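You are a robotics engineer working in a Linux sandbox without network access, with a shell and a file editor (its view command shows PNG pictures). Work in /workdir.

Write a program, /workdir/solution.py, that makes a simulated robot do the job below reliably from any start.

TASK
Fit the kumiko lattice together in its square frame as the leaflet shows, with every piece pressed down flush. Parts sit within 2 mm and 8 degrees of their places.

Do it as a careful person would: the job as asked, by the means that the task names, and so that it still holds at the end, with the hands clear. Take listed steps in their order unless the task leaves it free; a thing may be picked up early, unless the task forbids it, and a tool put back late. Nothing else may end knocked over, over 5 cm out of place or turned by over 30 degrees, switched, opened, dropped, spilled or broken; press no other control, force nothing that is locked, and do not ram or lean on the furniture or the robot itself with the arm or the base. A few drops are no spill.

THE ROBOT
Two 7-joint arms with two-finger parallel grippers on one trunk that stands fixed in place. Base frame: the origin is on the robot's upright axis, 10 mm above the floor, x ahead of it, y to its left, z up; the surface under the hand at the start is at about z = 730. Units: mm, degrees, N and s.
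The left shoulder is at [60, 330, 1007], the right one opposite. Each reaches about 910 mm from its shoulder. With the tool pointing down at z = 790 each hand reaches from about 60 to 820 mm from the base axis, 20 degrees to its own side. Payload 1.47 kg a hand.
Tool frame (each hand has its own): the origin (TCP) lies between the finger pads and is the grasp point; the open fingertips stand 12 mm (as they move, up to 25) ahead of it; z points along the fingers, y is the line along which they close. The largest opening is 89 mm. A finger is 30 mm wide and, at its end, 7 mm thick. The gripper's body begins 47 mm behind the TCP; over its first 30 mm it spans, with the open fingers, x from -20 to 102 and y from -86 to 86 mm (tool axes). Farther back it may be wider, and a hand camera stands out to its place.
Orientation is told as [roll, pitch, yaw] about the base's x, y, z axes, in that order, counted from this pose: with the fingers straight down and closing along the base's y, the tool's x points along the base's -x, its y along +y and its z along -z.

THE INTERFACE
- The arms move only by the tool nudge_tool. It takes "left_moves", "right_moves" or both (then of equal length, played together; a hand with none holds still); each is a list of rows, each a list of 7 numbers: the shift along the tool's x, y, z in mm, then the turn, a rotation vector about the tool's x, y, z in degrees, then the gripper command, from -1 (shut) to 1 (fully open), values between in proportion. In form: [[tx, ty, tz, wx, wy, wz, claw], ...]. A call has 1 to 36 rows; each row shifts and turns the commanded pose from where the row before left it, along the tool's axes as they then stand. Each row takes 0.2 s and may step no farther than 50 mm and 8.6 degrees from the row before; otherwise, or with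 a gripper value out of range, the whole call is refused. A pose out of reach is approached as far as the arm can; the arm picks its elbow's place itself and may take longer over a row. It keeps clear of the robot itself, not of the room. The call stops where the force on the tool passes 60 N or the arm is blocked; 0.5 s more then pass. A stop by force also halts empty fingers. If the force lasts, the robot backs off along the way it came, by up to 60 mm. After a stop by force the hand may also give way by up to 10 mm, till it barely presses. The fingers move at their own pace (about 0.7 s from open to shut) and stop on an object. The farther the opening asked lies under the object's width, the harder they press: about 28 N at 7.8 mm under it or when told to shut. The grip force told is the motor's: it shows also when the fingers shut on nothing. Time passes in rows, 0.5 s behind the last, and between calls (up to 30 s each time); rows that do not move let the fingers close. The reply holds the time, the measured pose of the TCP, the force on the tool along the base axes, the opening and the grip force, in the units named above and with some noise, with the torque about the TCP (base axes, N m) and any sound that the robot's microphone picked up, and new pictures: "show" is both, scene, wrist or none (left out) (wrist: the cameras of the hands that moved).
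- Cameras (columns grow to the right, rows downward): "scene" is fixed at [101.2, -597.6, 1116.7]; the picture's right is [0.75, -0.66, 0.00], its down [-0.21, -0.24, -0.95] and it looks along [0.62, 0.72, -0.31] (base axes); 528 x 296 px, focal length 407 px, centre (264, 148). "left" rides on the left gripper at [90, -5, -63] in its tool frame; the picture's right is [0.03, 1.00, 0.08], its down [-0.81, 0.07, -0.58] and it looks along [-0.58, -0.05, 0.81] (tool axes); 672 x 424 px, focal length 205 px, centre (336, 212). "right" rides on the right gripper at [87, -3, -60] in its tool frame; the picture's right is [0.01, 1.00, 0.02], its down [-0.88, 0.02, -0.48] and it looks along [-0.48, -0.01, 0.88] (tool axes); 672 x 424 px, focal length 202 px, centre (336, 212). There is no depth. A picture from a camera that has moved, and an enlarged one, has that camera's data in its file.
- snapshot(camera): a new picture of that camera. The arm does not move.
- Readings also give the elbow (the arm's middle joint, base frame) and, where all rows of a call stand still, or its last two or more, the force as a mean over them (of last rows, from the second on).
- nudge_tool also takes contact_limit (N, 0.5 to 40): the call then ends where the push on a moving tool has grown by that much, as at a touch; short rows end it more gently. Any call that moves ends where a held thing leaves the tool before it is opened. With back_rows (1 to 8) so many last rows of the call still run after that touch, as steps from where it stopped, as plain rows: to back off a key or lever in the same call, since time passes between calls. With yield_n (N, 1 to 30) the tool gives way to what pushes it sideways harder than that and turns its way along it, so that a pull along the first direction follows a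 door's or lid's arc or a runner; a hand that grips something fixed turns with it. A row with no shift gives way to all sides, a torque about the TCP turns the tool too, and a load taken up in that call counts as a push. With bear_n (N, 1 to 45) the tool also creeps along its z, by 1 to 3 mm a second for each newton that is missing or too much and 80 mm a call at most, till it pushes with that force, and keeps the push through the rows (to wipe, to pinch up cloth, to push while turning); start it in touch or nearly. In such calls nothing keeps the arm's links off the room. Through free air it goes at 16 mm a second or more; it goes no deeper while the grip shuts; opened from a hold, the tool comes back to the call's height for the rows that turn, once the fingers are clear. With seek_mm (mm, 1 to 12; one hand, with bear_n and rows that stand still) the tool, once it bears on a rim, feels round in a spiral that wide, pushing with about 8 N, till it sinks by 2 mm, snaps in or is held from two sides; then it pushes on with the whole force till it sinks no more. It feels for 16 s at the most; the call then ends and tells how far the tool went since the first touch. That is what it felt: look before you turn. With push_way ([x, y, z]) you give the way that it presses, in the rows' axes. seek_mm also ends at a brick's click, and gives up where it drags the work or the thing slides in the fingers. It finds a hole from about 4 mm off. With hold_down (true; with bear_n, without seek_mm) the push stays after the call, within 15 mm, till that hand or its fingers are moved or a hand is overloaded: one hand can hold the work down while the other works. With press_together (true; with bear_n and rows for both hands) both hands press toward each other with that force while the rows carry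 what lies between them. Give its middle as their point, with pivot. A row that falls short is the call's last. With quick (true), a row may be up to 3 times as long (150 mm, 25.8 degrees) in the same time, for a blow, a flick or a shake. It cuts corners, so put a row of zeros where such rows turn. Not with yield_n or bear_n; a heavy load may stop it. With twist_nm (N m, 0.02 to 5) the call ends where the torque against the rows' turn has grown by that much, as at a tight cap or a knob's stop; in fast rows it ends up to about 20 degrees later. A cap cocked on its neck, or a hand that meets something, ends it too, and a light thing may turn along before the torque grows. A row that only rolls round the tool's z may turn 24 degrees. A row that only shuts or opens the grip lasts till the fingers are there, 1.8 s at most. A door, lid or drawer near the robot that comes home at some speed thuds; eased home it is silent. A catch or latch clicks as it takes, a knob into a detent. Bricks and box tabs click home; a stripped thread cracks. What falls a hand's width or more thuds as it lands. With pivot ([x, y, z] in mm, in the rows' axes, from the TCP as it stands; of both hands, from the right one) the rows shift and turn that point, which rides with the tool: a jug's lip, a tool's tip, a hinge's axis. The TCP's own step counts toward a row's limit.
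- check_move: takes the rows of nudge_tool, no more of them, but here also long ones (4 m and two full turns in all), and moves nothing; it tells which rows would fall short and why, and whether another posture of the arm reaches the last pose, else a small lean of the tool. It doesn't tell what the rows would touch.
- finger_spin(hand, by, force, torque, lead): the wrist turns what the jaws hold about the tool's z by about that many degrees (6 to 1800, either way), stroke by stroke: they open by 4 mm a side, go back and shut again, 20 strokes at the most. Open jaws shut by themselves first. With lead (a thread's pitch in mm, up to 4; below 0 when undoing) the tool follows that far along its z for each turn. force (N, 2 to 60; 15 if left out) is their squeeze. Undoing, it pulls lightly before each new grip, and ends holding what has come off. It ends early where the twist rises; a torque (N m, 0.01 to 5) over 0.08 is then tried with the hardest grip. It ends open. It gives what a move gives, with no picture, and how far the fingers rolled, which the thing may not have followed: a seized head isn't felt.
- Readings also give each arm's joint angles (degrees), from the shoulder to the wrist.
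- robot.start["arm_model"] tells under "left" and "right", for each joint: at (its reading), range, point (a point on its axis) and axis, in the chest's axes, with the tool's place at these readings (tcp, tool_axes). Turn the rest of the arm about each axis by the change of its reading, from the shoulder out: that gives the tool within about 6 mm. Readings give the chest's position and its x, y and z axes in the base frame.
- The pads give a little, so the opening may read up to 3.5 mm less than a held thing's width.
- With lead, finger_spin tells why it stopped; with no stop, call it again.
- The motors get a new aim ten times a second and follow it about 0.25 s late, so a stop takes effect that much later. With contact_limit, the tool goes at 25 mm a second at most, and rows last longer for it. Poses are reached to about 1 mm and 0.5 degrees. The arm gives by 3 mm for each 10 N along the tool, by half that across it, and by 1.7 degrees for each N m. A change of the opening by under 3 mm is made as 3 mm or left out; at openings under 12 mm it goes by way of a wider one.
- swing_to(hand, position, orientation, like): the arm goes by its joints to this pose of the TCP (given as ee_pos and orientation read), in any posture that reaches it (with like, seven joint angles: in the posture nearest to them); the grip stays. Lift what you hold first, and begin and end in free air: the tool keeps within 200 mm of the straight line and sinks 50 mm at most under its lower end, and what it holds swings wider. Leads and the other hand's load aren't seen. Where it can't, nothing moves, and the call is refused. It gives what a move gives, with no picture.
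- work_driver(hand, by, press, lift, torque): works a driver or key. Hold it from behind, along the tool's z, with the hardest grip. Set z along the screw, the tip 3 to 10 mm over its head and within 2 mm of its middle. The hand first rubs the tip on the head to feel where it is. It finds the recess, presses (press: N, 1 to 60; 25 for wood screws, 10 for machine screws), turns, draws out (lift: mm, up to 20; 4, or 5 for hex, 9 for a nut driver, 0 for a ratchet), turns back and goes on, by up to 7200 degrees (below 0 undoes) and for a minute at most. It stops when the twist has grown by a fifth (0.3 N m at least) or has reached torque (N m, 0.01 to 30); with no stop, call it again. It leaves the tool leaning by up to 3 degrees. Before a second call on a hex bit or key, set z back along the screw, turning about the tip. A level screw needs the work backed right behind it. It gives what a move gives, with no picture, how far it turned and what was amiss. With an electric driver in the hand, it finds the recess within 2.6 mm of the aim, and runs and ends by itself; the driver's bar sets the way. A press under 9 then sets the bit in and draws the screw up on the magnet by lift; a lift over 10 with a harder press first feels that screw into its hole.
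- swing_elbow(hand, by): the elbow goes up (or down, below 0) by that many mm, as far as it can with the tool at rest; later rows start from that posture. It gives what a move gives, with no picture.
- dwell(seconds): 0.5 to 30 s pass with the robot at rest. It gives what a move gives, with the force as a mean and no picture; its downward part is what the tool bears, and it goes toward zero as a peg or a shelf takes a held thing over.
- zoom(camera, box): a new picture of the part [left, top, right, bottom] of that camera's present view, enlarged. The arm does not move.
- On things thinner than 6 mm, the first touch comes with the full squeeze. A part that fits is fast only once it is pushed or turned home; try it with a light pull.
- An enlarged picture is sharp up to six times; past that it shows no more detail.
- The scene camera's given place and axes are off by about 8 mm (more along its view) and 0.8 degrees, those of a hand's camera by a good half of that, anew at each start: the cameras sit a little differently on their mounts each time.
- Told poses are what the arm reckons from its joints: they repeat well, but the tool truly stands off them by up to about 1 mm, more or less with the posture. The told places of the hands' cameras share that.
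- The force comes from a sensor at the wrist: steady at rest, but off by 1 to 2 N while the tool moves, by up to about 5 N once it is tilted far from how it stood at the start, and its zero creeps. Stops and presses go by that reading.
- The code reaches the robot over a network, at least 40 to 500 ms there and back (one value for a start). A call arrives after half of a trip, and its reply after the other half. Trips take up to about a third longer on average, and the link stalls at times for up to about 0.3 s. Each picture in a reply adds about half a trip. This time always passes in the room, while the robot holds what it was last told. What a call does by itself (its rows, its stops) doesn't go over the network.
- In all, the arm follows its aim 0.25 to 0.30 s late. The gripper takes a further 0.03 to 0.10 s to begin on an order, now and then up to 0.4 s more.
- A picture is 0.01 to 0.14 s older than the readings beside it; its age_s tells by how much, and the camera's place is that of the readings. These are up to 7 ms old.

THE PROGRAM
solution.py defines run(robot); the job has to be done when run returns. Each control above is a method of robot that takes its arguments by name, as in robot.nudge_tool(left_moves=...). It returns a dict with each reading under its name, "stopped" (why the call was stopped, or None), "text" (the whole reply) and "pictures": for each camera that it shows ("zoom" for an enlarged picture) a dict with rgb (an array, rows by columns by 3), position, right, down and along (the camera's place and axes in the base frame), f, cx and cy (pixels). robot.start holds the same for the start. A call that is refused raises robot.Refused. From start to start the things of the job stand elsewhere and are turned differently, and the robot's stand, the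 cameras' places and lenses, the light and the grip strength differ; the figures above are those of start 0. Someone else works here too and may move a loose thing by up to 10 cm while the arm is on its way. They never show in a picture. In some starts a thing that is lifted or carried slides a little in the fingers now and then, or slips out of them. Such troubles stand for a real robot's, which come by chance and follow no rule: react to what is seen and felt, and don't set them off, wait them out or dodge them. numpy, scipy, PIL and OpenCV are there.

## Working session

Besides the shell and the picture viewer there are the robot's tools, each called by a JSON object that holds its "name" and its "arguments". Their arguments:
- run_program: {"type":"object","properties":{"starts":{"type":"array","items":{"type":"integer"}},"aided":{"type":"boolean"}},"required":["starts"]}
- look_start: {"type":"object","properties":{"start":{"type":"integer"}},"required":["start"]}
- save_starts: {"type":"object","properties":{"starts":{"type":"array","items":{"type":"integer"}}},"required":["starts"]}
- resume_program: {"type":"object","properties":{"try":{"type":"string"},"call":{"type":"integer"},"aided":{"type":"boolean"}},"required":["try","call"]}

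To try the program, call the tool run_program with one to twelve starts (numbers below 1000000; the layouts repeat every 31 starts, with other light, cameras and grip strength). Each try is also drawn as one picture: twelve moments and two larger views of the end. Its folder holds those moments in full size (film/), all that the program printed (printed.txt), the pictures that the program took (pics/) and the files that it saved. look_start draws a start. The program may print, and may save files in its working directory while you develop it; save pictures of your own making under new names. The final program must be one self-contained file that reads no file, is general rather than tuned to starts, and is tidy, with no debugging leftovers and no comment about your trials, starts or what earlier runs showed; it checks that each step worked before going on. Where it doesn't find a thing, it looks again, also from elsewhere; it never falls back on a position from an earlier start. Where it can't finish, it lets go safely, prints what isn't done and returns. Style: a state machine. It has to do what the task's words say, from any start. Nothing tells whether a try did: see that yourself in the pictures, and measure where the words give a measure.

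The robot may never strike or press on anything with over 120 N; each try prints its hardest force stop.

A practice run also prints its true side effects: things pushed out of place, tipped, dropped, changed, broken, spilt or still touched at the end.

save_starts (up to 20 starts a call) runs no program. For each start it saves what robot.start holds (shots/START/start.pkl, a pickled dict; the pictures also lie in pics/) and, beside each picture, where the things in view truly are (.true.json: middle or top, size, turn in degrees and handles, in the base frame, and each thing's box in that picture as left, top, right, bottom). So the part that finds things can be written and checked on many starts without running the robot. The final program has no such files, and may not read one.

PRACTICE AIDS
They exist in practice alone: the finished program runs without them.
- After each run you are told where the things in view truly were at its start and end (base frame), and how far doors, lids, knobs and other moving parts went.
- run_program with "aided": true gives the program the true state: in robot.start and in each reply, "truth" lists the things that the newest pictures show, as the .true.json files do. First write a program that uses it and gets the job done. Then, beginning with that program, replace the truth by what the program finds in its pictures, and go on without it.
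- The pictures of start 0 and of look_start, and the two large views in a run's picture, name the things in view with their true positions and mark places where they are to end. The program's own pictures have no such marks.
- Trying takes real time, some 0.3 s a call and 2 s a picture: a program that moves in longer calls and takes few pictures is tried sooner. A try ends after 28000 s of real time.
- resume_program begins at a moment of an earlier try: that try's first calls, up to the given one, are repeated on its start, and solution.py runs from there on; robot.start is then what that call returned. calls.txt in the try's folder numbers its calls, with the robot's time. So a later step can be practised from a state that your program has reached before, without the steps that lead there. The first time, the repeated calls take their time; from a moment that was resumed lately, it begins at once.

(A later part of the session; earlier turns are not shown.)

{"name": "run_program", "arguments": {"starts": [310,311,312,313,314,315,316,317,318,319,320,321]}}

```text
start 310: the program ran to its end; ended at 1081 s after 572 calls; force stops 0; side effects: none; picture: runs/037_start310/film.png
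truly, at the start (base frame, mm): lattice frame middle [692.0, 75.0, 755.0], turned -90.0 degrees; long bar middle [692.0, 228.0, 749.0], turned 0.0 degrees; long bar middle [702.0, 269.0, 749.0], turned 1.0 degrees; long bar middle [676.0, 298.0, 749.0], turned 6.0 degrees; long bar middle [678.0, 347.0, 749.0], turned 1.0 degrees; cross piece middle [724.0, -92.0, 749.0], turned 3.0 degrees; cross piece middle [747.0, -116.0, 749.0], turned 0.0 degrees; cross piece middle [794.0, -248.0, 749.0], turned -179.0 degrees; cross piece middle [741.0, -202.0, 749.0], turned 40.0 degrees; cross piece middle [640.0, -71.0, 749.0], turned 3.0 degrees; cross piece middle [626.0, -115.0, 749.0], turned 1.0 degrees; cross piece middle [642.0, -142.0, 749.0], turned 4.0 degrees; cross piece middle [629.0, -196.0, 749.0], turned 169.0 degrees; green diamond middle [546.0, 455.0, 745.0], turned 50.0 degrees; green diamond middle [641.0, 412.0, 749.0], turned -115.0 degrees; green diamond middle [730.0, 405.0, 749.0], turned -17.0 degrees
truly, at the end (base frame, mm): 
Setback in carry: the piece slipped out of the fingers
The lattice is complete.

start 311: the program ran to its end; ended at 1050 s after 507 calls; force stops 0; side effects: none; picture: runs/037_start311/film.png
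truly, at the start (base frame, mm): lattice frame middle [662.0, -1.0, 758.0], turned -98.0 degrees; long bar middle [654.0, 164.0, 753.0], turned 4.0 degrees; long bar middle [640.0, 196.0, 753.0], turned 1.0 degrees; long bar middle [678.0, 223.0, 753.0], turned 179.0 degrees; long bar middle [655.0, 265.0, 753.0], turned 176.0 degrees; cross piece middle [713.0, -152.0, 753.0], turned 162.0 degrees; cross piece middle [761.0, -185.0, 753.0], turned -173.0 degrees; cross piece middle [724.0, -232.0, 753.0], turned 161.0 degrees; cross piece middle [705.0, -305.0, 753.0], turned 83.0 degrees; cross piece middle [580.0, -148.0, 753.0], turned -4.0 degrees; cross piece middle [605.0, -190.0, 753.0], turned -8.0 degrees; cross piece middle [583.0, -215.0, 753.0], turned 5.0 degrees; cross piece middle [580.0, -281.0, 753.0], turned -7.0 degrees; green diamond middle [462.0, 152.0, 749.0], turned -87.0 degrees; green diamond middle [617.0, 359.0, 753.0], turned -157.0 degrees; green diamond middle [711.0, 334.0, 753.0], turned 100.0 degrees
truly, at the end (base frame, mm): lattice frame middle [663.0, -1.0, 758.0], turned -98.0 degrees; long bar middle [698.0, -6.0, 764.0], turned -98.0 degrees; long bar middle [628.0, 3.0, 764.0], turned -98.0 degrees; long bar middle [658.0, -36.0, 764.0], turned 172.0 degrees; long bar middle [667.0, 34.0, 764.0], turned 172.0 degrees; cross piece middle [603.0, 77.0, 764.0], turned -53.0 degrees; cross piece middle [584.0, -61.0, 764.0], turned -143.0 degrees; cross piece middle [741.0, 59.0, 764.0], turned -143.0 degrees; cross piece middle [723.0, -80.0, 764.0], turned -52.0 degrees; cross piece middle [741.0, 59.0, 764.0], turned -53.0 degrees; cross piece middle [584.0, -61.0, 764.0], turned -52.0 degrees; cross piece middle [603.0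, 77.0, 764.0], turned 38.0 degrees; cross piece middle [723.0, -80.0, 764.0], turned 38.0 degrees; green diamond middle [732.0, -10.0, 764.0], turned -98.0 degrees; green diamond middle [593.0, 8.0, 764.0], turned -98.0 degrees; green diamond middle [672.0, 68.0, 764.0], turned 172.0 degrees
The lattice is complete.

start 312: the program ran to its end; ended at 1314 s after 584 calls; force stops 0; side effects: none; picture: runs/037_start312/film.png
truly, at the start (base frame, mm): lattice frame middle [606.0, -27.0, 760.0], turned -93.0 degrees; long bar middle [657.0, 126.0, 755.0], turned 3.0 degrees; long bar middle [611.0, 165.0, 755.0], turned -1.0 degrees; long bar middle [607.0, 201.0, 755.0], turned 7.0 degrees; long bar middle [623.0, 241.0, 755.0], turned 0.0 degrees; cross piece middle [654.0, -167.0, 755.0], turned -166.0 degrees; cross piece middle [662.0, -207.0, 755.0], turned -9.0 degrees; cross piece middle [746.0, -233.0, 755.0], turned -128.0 degrees; cross piece middle [730.0, -312.0, 755.0], turned -113.0 degrees; cross piece middle [558.0, -165.0, 755.0], turned -151.0 degrees; cross piece middle [564.0, -201.0, 755.0], turned 0.0 degrees; cross piece middle [542.0, -249.0, 755.0], turned -132.0 degrees; cross piece middle [551.0, -293.0, 755.0], turned -128.0 degrees; green diamond middle [467.0, 252.0, 755.0], turned 58.0 degrees; green diamond middle [571.0, 295.0, 755.0], turned -144.0 degrees; green diamond middle [681.0, 289.0, 755.0], turned 122.0 degrees
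truly, at the end (base frame, mm): lattice frame middle [607.0, -27.0, 760.0], turned -93.0 degrees; long bar middle [638.0, -28.0, 765.0], turned 87.0 degrees; long bar middle [575.0, -25.0, 765.0], turned -93.0 degrees; long bar middle [608.0, 4.0, 765.0], turned -3.0 degrees; long bar middle [605.0, -58.0, 765.0], turned -3.0 degrees; cross piece middle [548.0, 38.0, 765.0], turned 132.0 degrees; cross piece middle [672.0, 33.0, 765.0], turned 43.0 degrees; cross piece middle [541.0, -86.0, 765.0], turned -137.0 degrees; cross piece middle [666.0, -91.0, 765.0], turned -48.0 degrees; cross piece middle [542.0, -86.0, 765.0], turned 133.0 degrees; cross piece middle [548.0, 39.0, 765.0], turned 43.0 degrees; cross piece middle [666.0, -91.0, 765.0], turned -138.0 degrees; cross piece middle [672.0, 33.0, 765.0], turned -48.0 degrees; green diamond middle [544.0, -24.0, 765.0], turned 176.0 degrees; green diamond middle [669.0, -29.0, 765.0], turned -93.0 degrees; green diamond middle [610.0, 36.0, 765.0], turned 177.0 degrees
Setback in let_in: the piece slipped out of the fingers
Setback in line_up: letting the piece in did not succeed
The lattice is complete.

start 313: the program ran to its end; ended at 1005 s after 533 calls; force stops 0; side effects: none; picture: runs/037_start313/film.png
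truly, at the start (base frame, mm): lattice frame middle [641.0, -27.0, 770.0], turned -90.0 degrees; long bar middle [697.0, 123.0, 765.0], turned 9.0 degrees; long bar middle [686.0, 180.0, 765.0], turned 5.0 degrees; long bar middle [666.0, 193.0, 765.0], turned -171.0 degrees; long bar middle [673.0, 254.0, 765.0], turned -172.0 degrees; cross piece middle [756.0, -162.0, 765.0], turned 16.0 degrees; cross piece middle [772.0, -208.0, 765.0], turned 60.0 degrees; cross piece middle [842.0, -370.0, 764.0], turned -71.0 degrees; cross piece middle [752.0, -397.0, 757.0], turned -171.0 degrees; cross piece middle [646.0, -175.0, 765.0], turned -164.0 degrees; cross piece middle [665.0, -206.0, 765.0], turned -166.0 degrees; cross piece middle [641.0, -261.0, 765.0], turned -158.0 degrees; cross piece middle [641.0, -291.0, 765.0], turned -169.0 degrees; green diamond middle [425.0, 308.0, 757.0], turned 166.0 degrees; green diamond middle [607.0, 319.0, 765.0], turned -15.0 degrees; green diamond middle [738.0, -323.0, 765.0], turned -149.0 degrees
truly, at the end (base frame, mm): lattice frame middle [641.0, -27.0, 770.0], turned -90.0 degrees; long bar middle [673.0, -26.0, 775.0], turned -90.0 degrees; long bar middle [610.0, -27.0, 775.0], turned -90.0 degrees; long bar middle [642.0, 5.0, 775.0], turned -180.0 degrees; long bar middle [642.0, -58.0, 775.0], turned -180.0 degrees; cross piece middle [578.0, 35.0, 775.0], turned -45.0 degrees; cross piece middle [704.0, -88.0, 775.0], turned -45.0 degrees; cross piece middle [579.0, -89.0, 775.0], turned 45.0 degrees; cross piece middle [703.0, 36.0, 775.0], turned -134.0 degrees; cross piece middle [703.0, 36.0, 775.0], turned 135.0 degrees; cross piece middle [705.0, -89.0, 775.0], turned -134.0 degrees; cross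 piece middle [578.0, 35.0, 775.0], turned -135.0 degrees; cross piece middle [579.0, -89.0, 775.0], turned 136.0 degrees; green diamond middle [641.0, 36.0, 775.0], turned -90.0 degrees; green diamond middle [579.0, -27.0, 775.0], turned 90.0 degrees; green diamond middle [704.0, -26.0, 775.0], turned -89.0 degrees
The lattice is complete.

start 314: the program ran to its end; ended at 936 s after 499 calls; force stops 0; side effects: none; picture: runs/037_start314/film.png
truly, at the start (base frame, mm): lattice frame middle [644.0, -77.0, 768.0], turned -91.0 degrees; long bar middle [650.0, 67.0, 762.0], turned 2.0 degrees; long bar middle [634.0, 125.0, 762.0], turned -1.0 degrees; long bar middle [648.0, 156.0, 762.0], turned -177.0 degrees; long bar middle [662.0, 183.0, 762.0], turned -177.0 degrees; cross piece middle [695.0, -249.0, 762.0], turned -18.0 degrees; cross piece middle [690.0, -279.0, 762.0], turned -15.0 degrees; cross piece middle [742.0, -399.0, 762.0], turned 99.0 degrees; cross piece middle [684.0, -344.0, 762.0], turned -124.0 degrees; cross piece middle [571.0, -233.0, 762.0], turned 163.0 degrees; cross piece middle [557.0, -255.0, 762.0], turned 163.0 degrees; cross piece middle [592.0, -307.0, 762.0], turned 174.0 degrees; cross piece middle [572.0, -334.0, 762.0], turned 171.0 degrees; green diamond middle [431.0, 222.0, 754.0], turned -89.0 degrees; green diamond middle [589.0, 240.0, 762.0], turned 57.0 degrees; green diamond middle [673.0, 220.0, 762.0], turned -97.0 degrees
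truly, at the end (base frame, mm): lattice frame middle [645.0, -77.0, 768.0], turned -91.0 degrees; long bar middle [609.0, -76.0, 774.0], turned 89.0 degrees; long bar middle [681.0, -77.0, 774.0], turned 89.0 degrees; long bar middle [646.0, -41.0, 774.0], turned 179.0 degrees; long bar middle [645.0, -112.0, 774.0], turned 179.0 degrees; cross piece middle [574.0, -147.0, 774.0], turned 44.0 degrees; cross piece middle [575.0, -5.0, 774.0], turned -46.0 degrees; cross piece middle [715.0, -148.0, 774.0], turned 134.0 degrees; cross piece middle [716.0, -7.0, 774.0], turned -136.0 degrees; cross piece middle [575.0, -5.0, 774.0], turned -136.0 degrees; cross piece middle [574.0, -147.0, 774.0], turned 134.0 degrees; cross piece middle [716.0, -7.0, 774.0], turned 134.0 degrees; cross piece middle [714.0, -148.0, 774.0], turned -135.0 degrees; green diamond middle [716.0, -77.0, 774.0], turned -91.0 degrees; green diamond middle [574.0, -75.0, 774.0], turned 89.0 degrees; green diamond middle [645.0, -6.0, 774.0], turned -1.0 degrees
The lattice is complete.

start 315: the program ran to its end; ended at 1118 s after 524 calls; force stops 0; side effects: none; picture: runs/037_start315/film.png
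truly, at the start (base frame, mm): lattice frame middle [670.0, -7.0, 758.0], turned -89.0 degrees; long bar middle [670.0, 134.0, 752.0], turned -1.0 degrees; long bar middle [677.0, 174.0, 752.0], turned 3.0 degrees; long bar middle [719.0, 197.0, 752.0], turned -175.0 degrees; long bar middle [690.0, 255.0, 752.0], turned -179.0 degrees; cross piece middle [720.0, -165.0, 752.0], turned -11.0 degrees; cross piece middle [717.0, -247.0, 752.0], turned -2.0 degrees; cross piece middle [772.0, -276.0, 752.0], turned -177.0 degrees; cross piece middle [799.0, -301.0, 752.0], turned 176.0 degrees; cross piece middle [609.0, -161.0, 752.0], turned 171.0 degrees; cross piece middle [599.0, -201.0, 752.0], turned 158.0 degrees; cross piece middle [621.0, -241.0, 752.0], turned 170.0 degrees; cross piece middle [587.0, -283.0, 752.0], turned -179.0 degrees; green diamond middle [546.0, 309.0, 751.0], turned 170.0 degrees; green diamond middle [663.0, -392.0, 752.0], turned -157.0 degrees; green diamond middle [755.0, 319.0, 752.0], turned -59.0 degrees
truly, at the end (base frame, mm): lattice frame middle [671.0, -7.0, 758.0], turned -89.0 degrees; long bar middle [703.0, -6.0, 763.0], turned -89.0 degrees; long bar middle [638.0, -7.0, 763.0], turned -89.0 degrees; long bar middle [670.0, 26.0, 763.0], turned -179.0 degrees; long bar middle [671.0, -39.0, 763.0], turned -179.0 degrees; cross piece middle [734.0, 59.0, 763.0], turned 46.0 degrees; cross piece middle [736.0, -70.0, 763.0], turned -44.0 degrees; cross piece middle [606.0, -72.0, 763.0], turned -135.0 degrees; cross piece middle [605.0, 58.0, 763.0], turned 136.0 degrees; cross piece middle [734.0, 59.0, 763.0], turned 136.0 degrees; cross piece middle [605.0, 57.0, 763.0], turned -134.0 degrees; cross piece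 middle [607.0, -72.0, 763.0], turned 136.0 degrees; cross piece middle [736.0, -70.0, 763.0], turned -135.0 degrees; green diamond middle [606.0, -7.0, 763.0], turned -89.0 degrees; green diamond middle [735.0, -6.0, 763.0], turned -89.0 degrees; green diamond middle [671.0, -71.0, 763.0], turned -89.0 degrees
The lattice is complete.

start 316: the program ran to its end; ended at 1322 s after 574 calls; force stops 0; side effects: none; picture: runs/037_start316/film.png
truly, at the start (base frame, mm): lattice frame middle [661.0, -1.0, 771.0], turned -91.0 degrees; long bar middle [686.0, 144.0, 765.0], turned -1.0 degrees; long bar middle [605.0, 197.0, 765.0], turned 6.0 degrees; long bar middle [680.0, 216.0, 765.0], turned -175.0 degrees; long bar middle [702.0, 262.0, 765.0], turned -173.0 degrees; cross piece middle [734.0, -167.0, 765.0], turned -19.0 degrees; cross piece middle [732.0, -213.0, 765.0], turned 13.0 degrees; cross piece middle [739.0, -260.0, 765.0], turned -145.0 degrees; cross piece middle [764.0, -315.0, 765.0], turned 17.0 degrees; cross piece middle [638.0, -150.0, 765.0], turned 170.0 degrees; cross piece middle [630.0, -198.0, 765.0], turned 177.0 degrees; cross piece middle [630.0, -252.0, 765.0], turned 169.0 degrees; cross piece middle [611.0, -293.0, 765.0], turned 162.0 degrees; green diamond middle [506.0, 30.0, 763.0], turned 83.0 degrees; green diamond middle [612.0, 319.0, 765.0], turned 146.0 degrees; green diamond middle [745.0, 307.0, 765.0], turned -174.0 degrees
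truly, at the end (base frame, mm): lattice frame middle [662.0, -1.0, 771.0], turned -91.0 degrees; long bar middle [626.0, 0.0, 777.0], turned -91.0 degrees; long bar middle [698.0, -1.0, 777.0], turned -91.0 degrees; long bar middle [663.0, 35.0, 777.0], turned 179.0 degrees; long bar middle [661.0, -36.0, 777.0], turned 179.0 degrees; cross piece middle [593.0, 71.0, 777.0], turned -46.0 degrees; cross piece middle [732.0, -73.0, 777.0], turned -46.0 degrees; cross piece middle [734.0, 69.0, 777.0], turned -135.0 degrees; cross piece middle [590.0, -70.0, 777.0], turned 44.0 degrees; cross piece middle [590.0, -70.0, 777.0], turned 134.0 degrees; cross piece middle [734.0, 69.0, 777.0], turned 134.0 degrees; cross piece middle [732.0, -73.0, 777.0], turned -136.0 degrees; cross piece middle [592.0, 71.0, 777.0], turned -136.0 degrees; green diamond middle [663.0, 70.0, 777.0], turned 89.0 degrees; green diamond middle [733.0, -2.0, 777.0], turned 179.0 degrees; green diamond middle [591.0, 1.0, 777.0], turned 179.0 degrees
Setback in carry: the piece slipped out of the fingers
Setback in carry: the piece slipped out of the fingers
The lattice is complete.

start 317: the program ran to its end; ended at 1253 s after 579 calls; force stops 0; side effects: none; picture: runs/037_start317/film.png
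truly, at the start (base frame, mm): lattice frame middle [683.0, 106.0, 760.0], turned -82.0 degrees; long bar middle [655.0, 246.0, 754.0], turned 8.0 degrees; long bar middle [668.0, 295.0, 754.0], turned 7.0 degrees; long bar middle [661.0, 322.0, 754.0], turned 4.0 degrees; long bar middle [644.0, 353.0, 754.0], turned 6.0 degrees; cross piece middle [759.0, -34.0, 754.0], turned 18.0 degrees; cross piece middle [744.0, -85.0, 754.0], turned 22.0 degrees; cross piece middle [743.0, -117.0, 754.0], turned 32.0 degrees; cross piece middle [767.0, -185.0, 754.0], turned 31.0 degrees; cross piece middle [607.0, -54.0, 754.0], turned -177.0 degrees; cross piece middle [645.0, -89.0, 754.0], turned -3.0 degrees; cross piece middle [630.0, -132.0, 754.0], turned 9.0 degrees; cross piece middle [653.0, -159.0, 754.0], turned -165.0 degrees; green diamond middle [492.0, 151.0, 752.0], turned 78.0 degrees; green diamond middle [659.0, -212.0, 754.0], turned 12.0 degrees; green diamond middle [678.0, 421.0, 754.0], turned -81.0 degrees
truly, at the end (base frame, mm): lattice frame middle [684.0, 106.0, 760.0], turned -82.0 degrees; long bar middle [648.0, 101.0, 766.0], turned -82.0 degrees; long bar middle [720.0, 111.0, 766.0], turned -82.0 degrees; long bar middle [679.0, 142.0, 766.0], turned 8.0 degrees; long bar middle [689.0, 71.0, 766.0], turned 8.0 degrees; cross piece middle [765.0, 44.0, 766.0], turned -37.0 degrees; cross piece middle [623.0, 25.0, 766.0], turned 53.0 degrees; cross piece middle [602.0, 167.0, 766.0], turned 143.0 degrees; cross piece middle [745.0, 188.0, 766.0], turned 53.0 degrees; cross piece middle [603.0, 167.0, 766.0], turned -127.0 degrees; cross piece middle [745.0, 188.0, 766.0], turned -37.0 degrees; cross piece middle [765.0, 45.0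, 766.0], turned 54.0 degrees; cross piece middle [623.0, 25.0, 766.0], turned 142.0 degrees; green diamond middle [612.0, 96.0, 766.0], turned 98.0 degrees; green diamond middle [695.0, 35.0, 766.0], turned 98.0 degrees; green diamond middle [755.0, 116.0, 766.0], turned -82.0 degrees
The lattice is complete.

start 318: the program ran to its end; ended at 981 s after 513 calls; force stops 0; side effects: none; picture: runs/037_start318/film.png
truly, at the start (base frame, mm): lattice frame middle [675.0, -13.0, 756.0], turned -98.0 degrees; long bar middle [667.0, 131.0, 751.0], turned 171.0 degrees; long bar middle [675.0, 172.0, 751.0], turned -1.0 degrees; long bar middle [681.0, 206.0, 751.0], turned 0.0 degrees; long bar middle [645.0, 254.0, 751.0], turned 170.0 degrees; cross piece middle [700.0, -179.0, 751.0], turned 141.0 degrees; cross piece middle [724.0, -238.0, 751.0], turned -19.0 degrees; cross piece middle [750.0, -345.0, 751.0], turned -63.0 degrees; cross piece middle [598.0, -342.0, 751.0], turned 42.0 degrees; cross piece middle [610.0, -153.0, 751.0], turned 169.0 degrees; cross piece middle [591.0, -227.0, 751.0], turned 168.0 degrees; cross piece middle [582.0, -249.0, 751.0], turned -7.0 degrees; cross piece middle [610.0, -304.0, 751.0], turned -152.0 degrees; green diamond middle [517.0, 343.0, 751.0], turned -114.0 degrees; green diamond middle [612.0, 317.0, 751.0], turned 142.0 degrees; green diamond middle [690.0, 316.0, 751.0], turned -46.0 degrees
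truly, at the end (base frame, mm): lattice frame middle [675.0, -13.0, 756.0], turned -98.0 degrees; long bar middle [706.0, -17.0, 761.0], turned 82.0 degrees; long bar middle [644.0, -9.0, 761.0], turned 82.0 degrees; long bar middle [679.0, 18.0, 761.0], turned -8.0 degrees; long bar middle [671.0, -44.0, 761.0], turned 172.0 degrees; cross piece middle [744.0, 40.0, 761.0], turned -142.0 degrees; cross piece middle [728.0, -83.0, 761.0], turned -53.0 degrees; cross piece middle [622.0, 56.0, 761.0], turned -52.0 degrees; cross piece middle [606.0, -67.0, 761.0], turned 38.0 degrees; cross piece middle [744.0, 40.0, 761.0], turned 127.0 degrees; cross piece middle [606.0, -67.0, 761.0], turned -53.0 degrees; cross piece middle [622.0, 56.0, 761.0], turned 37.0 degrees; cross piece middle [728.0, -83.0, 761.0], turned -143.0 degrees; green diamond middle [683.0, 48.0, 761.0], turned -7.0 degrees; green diamond middle [614.0, -5.0, 761.0], turned -8.0 degrees; green diamond middle [737.0, -21.0, 761.0], turned -98.0 degrees
The lattice is complete.

start 319: the program ran to its end; ended at 1124 s after 532 calls; force stops 0; side effects: pressed on wallx+ with the arm or base; picture: runs/037_start319/film.png
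truly, at the start (base frame, mm): lattice frame middle [682.0, -31.0, 766.0], turned -88.0 degrees; long bar middle [679.0, 113.0, 760.0], turned 5.0 degrees; long bar middle [665.0, 158.0, 760.0], turned 1.0 degrees; long bar middle [684.0, 190.0, 760.0], turned -169.0 degrees; long bar middle [652.0, 225.0, 760.0], turned -169.0 degrees; cross piece middle [733.0, -172.0, 760.0], turned -177.0 degrees; cross piece middle [729.0, -241.0, 760.0], turned 60.0 degrees; cross piece middle [648.0, -381.0, 760.0], turned 5.0 degrees; cross piece middle [806.0, -308.0, 760.0], turned -39.0 degrees; cross piece middle [623.0, -172.0, 760.0], turned -174.0 degrees; cross piece middle [627.0, -230.0, 760.0], turned -177.0 degrees; cross piece middle [640.0, -260.0, 760.0], turned -176.0 degrees; cross piece middle [634.0, -288.0, 760.0], turned -179.0 degrees; green diamond middle [464.0, 59.0, 752.0], turned 33.0 degrees; green diamond middle [773.0, -358.0, 760.0], turned 69.0 degrees; green diamond middle [714.0, 278.0, 760.0], turned -7.0 degrees
truly, at the end (base frame, mm): lattice frame middle [682.0, -31.0, 766.0], turned -88.0 degrees; long bar middle [647.0, -33.0, 772.0], turned 92.0 degrees; long bar middle [717.0, -30.0, 772.0], turned 92.0 degrees; long bar middle [683.0, -66.0, 772.0], turned -178.0 degrees; long bar middle [681.0, 4.0, 772.0], turned -178.0 degrees; cross piece middle [610.0, 36.0, 772.0], turned 137.0 degrees; cross piece middle [754.0, -98.0, 772.0], turned -43.0 degrees; cross piece middle [749.0, 41.0, 772.0], turned 47.0 degrees; cross piece middle [616.0, -103.0, 772.0], turned 47.0 degrees; cross piece middle [616.0, -103.0, 772.0], turned 136.0 degrees; cross piece middle [749.0, 41.0, 772.0], turned 137.0 degrees; cross piece middle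 [754.0, -98.0, 772.0], turned -132.0 degrees; cross piece middle [611.0, 36.0, 772.0], turned -133.0 degrees; green diamond middle [752.0, -29.0, 772.0], turned 92.0 degrees; green diamond middle [679.0, 39.0, 772.0], turned 92.0 degrees; green diamond middle [613.0, -34.0, 772.0], turned 2.0 degrees
Setback in approach: stopped in row 12 (left hand): the arm was blocked (forearm on something outside); the commanded pose is now the measured one
The lattice is complete.

start 320: the program ran to its end; ended at 1041 s after 543 calls; force stops 0; side effects: none; picture: runs/037_start320/film.png
truly, at the start (base frame, mm): lattice frame middle [715.0, -76.0, 754.0], turned -97.0 degrees; long bar middle [741.0, 73.0, 748.0], turned -7.0 degrees; long bar middle [750.0, 123.0, 748.0], turned -5.0 degrees; long bar middle [757.0, 139.0, 748.0], turned 172.0 degrees; long bar middle [746.0, 204.0, 748.0], turned 179.0 degrees; cross piece middle [759.0, -240.0, 748.0], turned -14.0 degrees; cross piece middle [735.0, -282.0, 748.0], turned -9.0 degrees; cross piece middle [718.0, -304.0, 748.0], turned -15.0 degrees; cross piece middle [749.0, -397.0, 748.0], turned -33.0 degrees; cross piece middle [658.0, -204.0, 748.0], turned 179.0 degrees; cross piece middle [624.0, -271.0, 748.0], turned 165.0 degrees; cross piece middle [606.0, -291.0, 748.0], turned 162.0 degrees; cross piece middle [617.0, -359.0, 748.0], turned -173.0 degrees; green diamond middle [447.0, -16.0, 740.0], turned -162.0 degrees; green diamond middle [713.0, 307.0, 745.0], turned -145.0 degrees; green diamond middle [774.0, 253.0, 748.0], turned -37.0 degrees
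truly, at the end (base frame, mm): lattice frame middle [716.0, -76.0, 754.0], turned -96.0 degrees; long bar middle [752.0, -80.0, 760.0], turned 84.0 degrees; long bar middle [680.0, -72.0, 760.0], turned -97.0 degrees; long bar middle [712.0, -111.0, 760.0], turned 174.0 degrees; long bar middle [720.0, -40.0, 760.0], turned 174.0 degrees; cross piece middle [779.0, -155.0, 760.0], turned -52.0 degrees; cross piece middle [653.0, 3.0, 760.0], turned -52.0 degrees; cross piece middle [636.0, -138.0, 760.0], turned 38.0 degrees; cross piece middle [795.0, -12.0, 760.0], turned 39.0 degrees; cross piece middle [636.0, -139.0, 760.0], turned 128.0 degrees; cross piece middle [779.0, -155.0, 760.0], turned -142.0 degrees; cross piece middle [653.0, 3.0, 760.0], turned -141.0 degrees; cross piece middle [795.0, -12.0, 760.0], turned -52.0 degrees; green diamond middle [787.0, -84.0, 760.0], turned -96.0 degrees; green diamond middle [645.0, -68.0, 760.0], turned -97.0 degrees; green diamond middle [723.0, -4.0, 760.0], turned -96.0 degrees
The lattice is complete.

start 321: the program ran to its end; ended at 959 s after 523 calls; force stops 0; side effects: none; picture: runs/037_start321/film.png
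truly, at the start (base frame, mm): lattice frame middle [701.0, 70.0, 753.0], turned -91.0 degrees; long bar middle [681.0, 216.0, 748.0], turned 5.0 degrees; long bar middle [710.0, 281.0, 748.0], turned -3.0 degrees; long bar middle [706.0, 305.0, 748.0], turned -1.0 degrees; long bar middle [691.0, 359.0, 748.0], turned -7.0 degrees; cross piece middle [737.0, -69.0, 748.0], turned -11.0 degrees; cross piece middle [746.0, -124.0, 748.0], turned -12.0 degrees; cross piece middle [602.0, -262.0, 748.0], turned 19.0 degrees; cross piece middle [720.0, -202.0, 748.0], turned 26.0 degrees; cross piece middle [634.0, -93.0, 748.0], turned 12.0 degrees; cross piece middle [636.0, -123.0, 748.0], turned -159.0 degrees; cross piece middle [636.0, -163.0, 748.0], turned -146.0 degrees; cross piece middle [618.0, -207.0, 748.0], turned -133.0 degrees; green diamond middle [552.0, 312.0, 748.0], turned -75.0 degrees; green diamond middle [655.0, 417.0, 748.0], turned -146.0 degrees; green diamond middle [754.0, 411.0, 748.0], turned -108.0 degrees
truly, at the end (base frame, mm): lattice frame middle [701.0, 70.0, 753.0], turned -91.0 degrees; long bar middle [734.0, 70.0, 759.0], turned 89.0 degrees; long bar middle [668.0, 71.0, 759.0], turned 89.0 degrees; long bar middle [702.0, 104.0, 759.0], turned -1.0 degrees; long bar middle [700.0, 38.0, 759.0], turned -1.0 degrees; cross piece middle [636.0, 138.0, 759.0], turned -47.0 degrees; cross piece middle [768.0, 135.0, 759.0], turned 44.0 degrees; cross piece middle [633.0, 6.0, 759.0], turned 44.0 degrees; cross piece middle [766.0, 3.0, 759.0], turned 134.0 degrees; cross piece middle [768.0, 135.0, 759.0], turned -47.0 degrees; cross piece middle [766.0, 3.0, 759.0], turned -137.0 degrees; cross piece middle [633.0,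 6.0, 759.0], turned -46.0 degrees; cross piece middle [636.0, 138.0, 759.0], turned -137.0 degrees; green diamond middle [635.0, 72.0, 759.0], turned -92.0 degrees; green diamond middle [767.0, 69.0, 759.0], turned 179.0 degrees; green diamond middle [702.0, 137.0, 759.0], turned 179.0 degrees
The lattice is complete.
```

```bash
cd /workdir; ls runs | tail -15; wc -l src/*.py
```

```text
035_start29
036_start52
036_start59
037_start310
037_start311
037_start312
037_start313
037_start314
037_start315
037_start316
037_start317
037_start318
037_start319
037_start320
037_start321
  231 src/a_geometry.py
  195 src/b_vision.py
  335 src/c_survey.py
  218 src/d_arm.py
  318 src/e_plan.py
  498 src/f_job.py
 1795 total
```

```bash
cd /workdir; grep -n -i -B25 -A12 "forearm" runs/037_start319/log.txt | cut -c1-260 | head -120
```

```text
779-[469]     fit line_up diamond 1 moved [-0.04 -0.13  2.51  0.51 -0.4   0.12] sup 0.59
780-[469] held vs plan [-0.17 -0.26 -0.1   0.43 -0.32  0.12] off [-0.37  0.66 23.58  0.45 -0.56  0.24]
781-[469] STATE let_in right diamond
782-[470]   . l nudge 4  t 989.3 [684.3, -99.7, 811.9] [0.3, 28.5, 137.0] F [-1.0, 0.8, 0.2] M [-0.03, -0.15, 0.0] op 53.6 g 22.9 q [25, 52, 12, 78, -8, 23, -7] ey210  
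783-[471]   . l nudge 5 {'contact_limit': 2.5} t 991.2 [684.5, -100.7, 805.7] [-0.1, 27.9, 137.3] F [-0.9, 0.9, 0.4] M [-0.01, -0.13, 0.01] op 53.6 g 23.0 q [26, 53, 11, 77, -8, 23, -6] ey206  
784-[471] RES sank to [ 0.31 -0.39 13.57 -0.2   0.34  0.23]
785-[471] STATE release right diamond
786-[472]   . l nudge 2  t 992.6 [684.9, -100.7, 805.6] [-0.2, 27.9, 137.3] F [-0.8, 0.5, 0.5] M [0.01, -0.12, 0.01] op 58.0 g 0.1 q [26, 53, 11, 77, -8, 23, -6] ey206  
787-[473]   . l nudge 4  t 994.3 [684.9, -100.6, 825.3] [-0.1, 27.9, 137.3] F [-0.4, 0.5, 0.1] M [-0.01, -0.08, -0.02] op 58.0 g 0.0 q [26, 51, 11, 77, -8, 25, -6] ey208  
788-[473] STATE press right diamond
789-[474]   . l nudge 2  t 995.7 [684.9, -100.7, 825.1] [-0.1, 27.9, 137.3] F [-0.5, 0.5, 0.2] M [0.0, -0.09, -0.01] op 42.8 g 0.0 q [26, 51, 11, 77, -8, 25, -6] ey208  
790-[475]   . l nudge 7  t 998.0 [689.5, -104.9, 828.7] [-0.4, 18.3, 137.2] F [-0.8, 0.8, 0.4] M [-0.06, -0.11, -0.01] op 42.8 g 0.1 q [29, 58, 10, 59, -8, 46, -6] ey190  
791-[476]   . l nudge 10 {'contact_limit': 2.5} t 1001.0 [690.6, -105.3, 808.9] [0.2, 17.9, 137.4] F [-0.6, 0.6, 1.0] M [-0.05, -0.13, -0.01] op 42.8 g 0.1 q [28, 60, 10, 58, -8, 45, -6] ey188 S 10 (left hand): TOUCH;  
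792-[477]   . l nudge 6 {'bear_n': 10.0, 'push_way': [-0.30735661779980705, -0.003321684352620708, 0.951588606440685]} t 1003.1 [691.4, -105.6, 808.4] [0.2, 18.2, 137.4] F [-3.3, 2.6, 9.9] M [0.07, 0.03, 0.0] op 43.6 g 1.9 q [28, 60, 10, 58, -8, 45, -6] ey187 
793-[478]   . l nudge 3  t 1004.5 [690.3, -104.9, 813.4] [0.3, 17.8, 137.4] F [-0.8, 0.8, 0.2] M [-0.09, -0.12, 0.0] op 42.8 g 0.1 q [28, 60, 10, 58, -7, 46, -6] ey188  
794-[479]   . l nudge 2  t 1005.8 [690.8, -106.4, 825.5] [0.1, 18.5, 137.4] F [-0.9, 0.5, 0.8] M [-0.01, -0.13, 0.01] op 42.8 g 0.0 q [28, 58, 10, 58, -7, 46, -6] ey190  
795-[479] RES press -0.1
796-[479] STATE inspect right diamond
797-[480]   . l nudge 6  t 1008.6 [660.2, -77.7, 822.3] [0.2, 14.7, 137.3] F [-0.6, 0.9, 0.6] M [-0.1, -0.08, -0.01] op 88.9 g 0.0 q [27, 50, 10, 72, -7, 44, -6] ey205  
798-[481]     fit fit_lattice frame 16 moved [-0.06 -0.18  0.3   0.13 -0.03 -0.1 ] sup 0.67
799-[481]     fit inspect diamond 1 moved [-0.36  0.28  0.13 -0.22 -0.28  0.1 ] sup 0.86
800-[481] RES inspect [-0.36  0.28  0.13 -0.22 -0.28  0.1 ] 0.86
801-[481] STATE choose right diamond
802-[481] STATE approach ring
803-[481] plan L l50 d15 m0 c5.0 op 67.7 at [616.8 288.1 760.6  -0.   -0.   -0. ]
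804:[482]   . l nudge 14  t 1017.3 [627.8, 213.8, 855.6] [-3.8, 45.9, 115.3] F [-0.8, 0.7, 0.3] M [0.07, -0.12, 0.05] op 67.7 g 0.0 q [-58, 43, 66, 125, 15, 13, -85] ey486 S 12 (left hand): the arm was blocked (forearm on something outside);  
805:[482] TROUBLE stopped in row 12 (left hand): the arm was blocked (forearm on something outside); the commanded pose is now the measured one
806-[482] STATE recover ring
807-[483]   . l nudge 11 {'contact_limit': 8.0} t 1020.3 [627.2, 213.3, 885.8] [-3.9, 45.9, 115.2] F [-0.8, 0.6, 0.2] M [0.06, -0.12, 0.03] op 67.7 g 0.1 q [-61, 39, 69, 125, 16, 16, -83] ey480  
808-[484]   . l nudge 18  t 1024.8 [520.9, 220.4, 980.1] [-0.2, -0.1, -179.9] F [-0.7, 0.6, 0.4] M [-0.08, -0.11, 0.0] op 67.7 g 0.1 q [-57, 1, 71, 114, -2, 66, 15] ey323  
809-[485]   . l swing 0  t 1027.3 [409.6, 349.6, 1000.1] [0.0, -0.1, -179.9] F [-1.2, 0.7, 0.7] M [-0.1, -0.17, 0.0] op 67.7 g 0.1 q [-3, -24, 0, 135, 0, 69, -3] ey326  
810-[486]   . l swing 0  t 1028.3 [409.7, 349.5, 1000.3] [0.0, -0.1, -180.0] F [-1.1, 0.5, 0.7] M [-0.08, -0.16, 0.0] op 67.7 g 0.0 q [-4, -24, 0, 135, 0, 69, -3] ey325  
811-[487]   . r swing 0  t 1029.4 [410.3, -349.9, 999.8] [0.0, 0.0, 179.9] F [-0.9, -0.2, 0.2] M [0.07, -0.13, -0.02] op 88.9 g 0.0 q [-3, -24, 0, 135, 0, 69, -3] ey-325  
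812-[487] STATE choose ring
813-[487] STATE survey ring
814-[488]   . r nudge 11  t 1032.4 [521.6, -142.3, 992.8] [-0.1, 19.8, -179.8] F [-0.7, -0.2, 0.2] M [0.05, -0.09, -0.01] op 88.9 g 0.0 q [3, -8, 21, 127, -7, 42, 29] ey-310  
815-[490]   . r nudge 10  t 1035.8 [701.9, -142.6, 992.1] [0.0, 20.3, 179.7] F [-0.9, -0.4, 0.1] M [0.07, -0.11, -0.01] op 88.9 g 0.0 q [4, 25, 18, 87, -18, 51, 28] ey-302  
816-[492]   . r nudge 10  t 1039.2 [702.3, -352.4, 993.3] [0.1, 20.2, -179.6] F [-0.8, -0.5, 0.1] M [0.09, -0.08, 0.0] op 88.9 g 0.1 q [-15, 19, 15, 96, -6, 46, 1] ey-354  
817-[494]   . r nudge 10  t 1042.5 [521.6, -351.2, 993.4] [0.1, 19.7, 179.8] F [-0.6, -0.3, 0.3] M [0.06, -0.07, -0.01] op 88.9 g 0.0 q [-17, -16, 14, 135, 7, 41, -8] ey-309  
```

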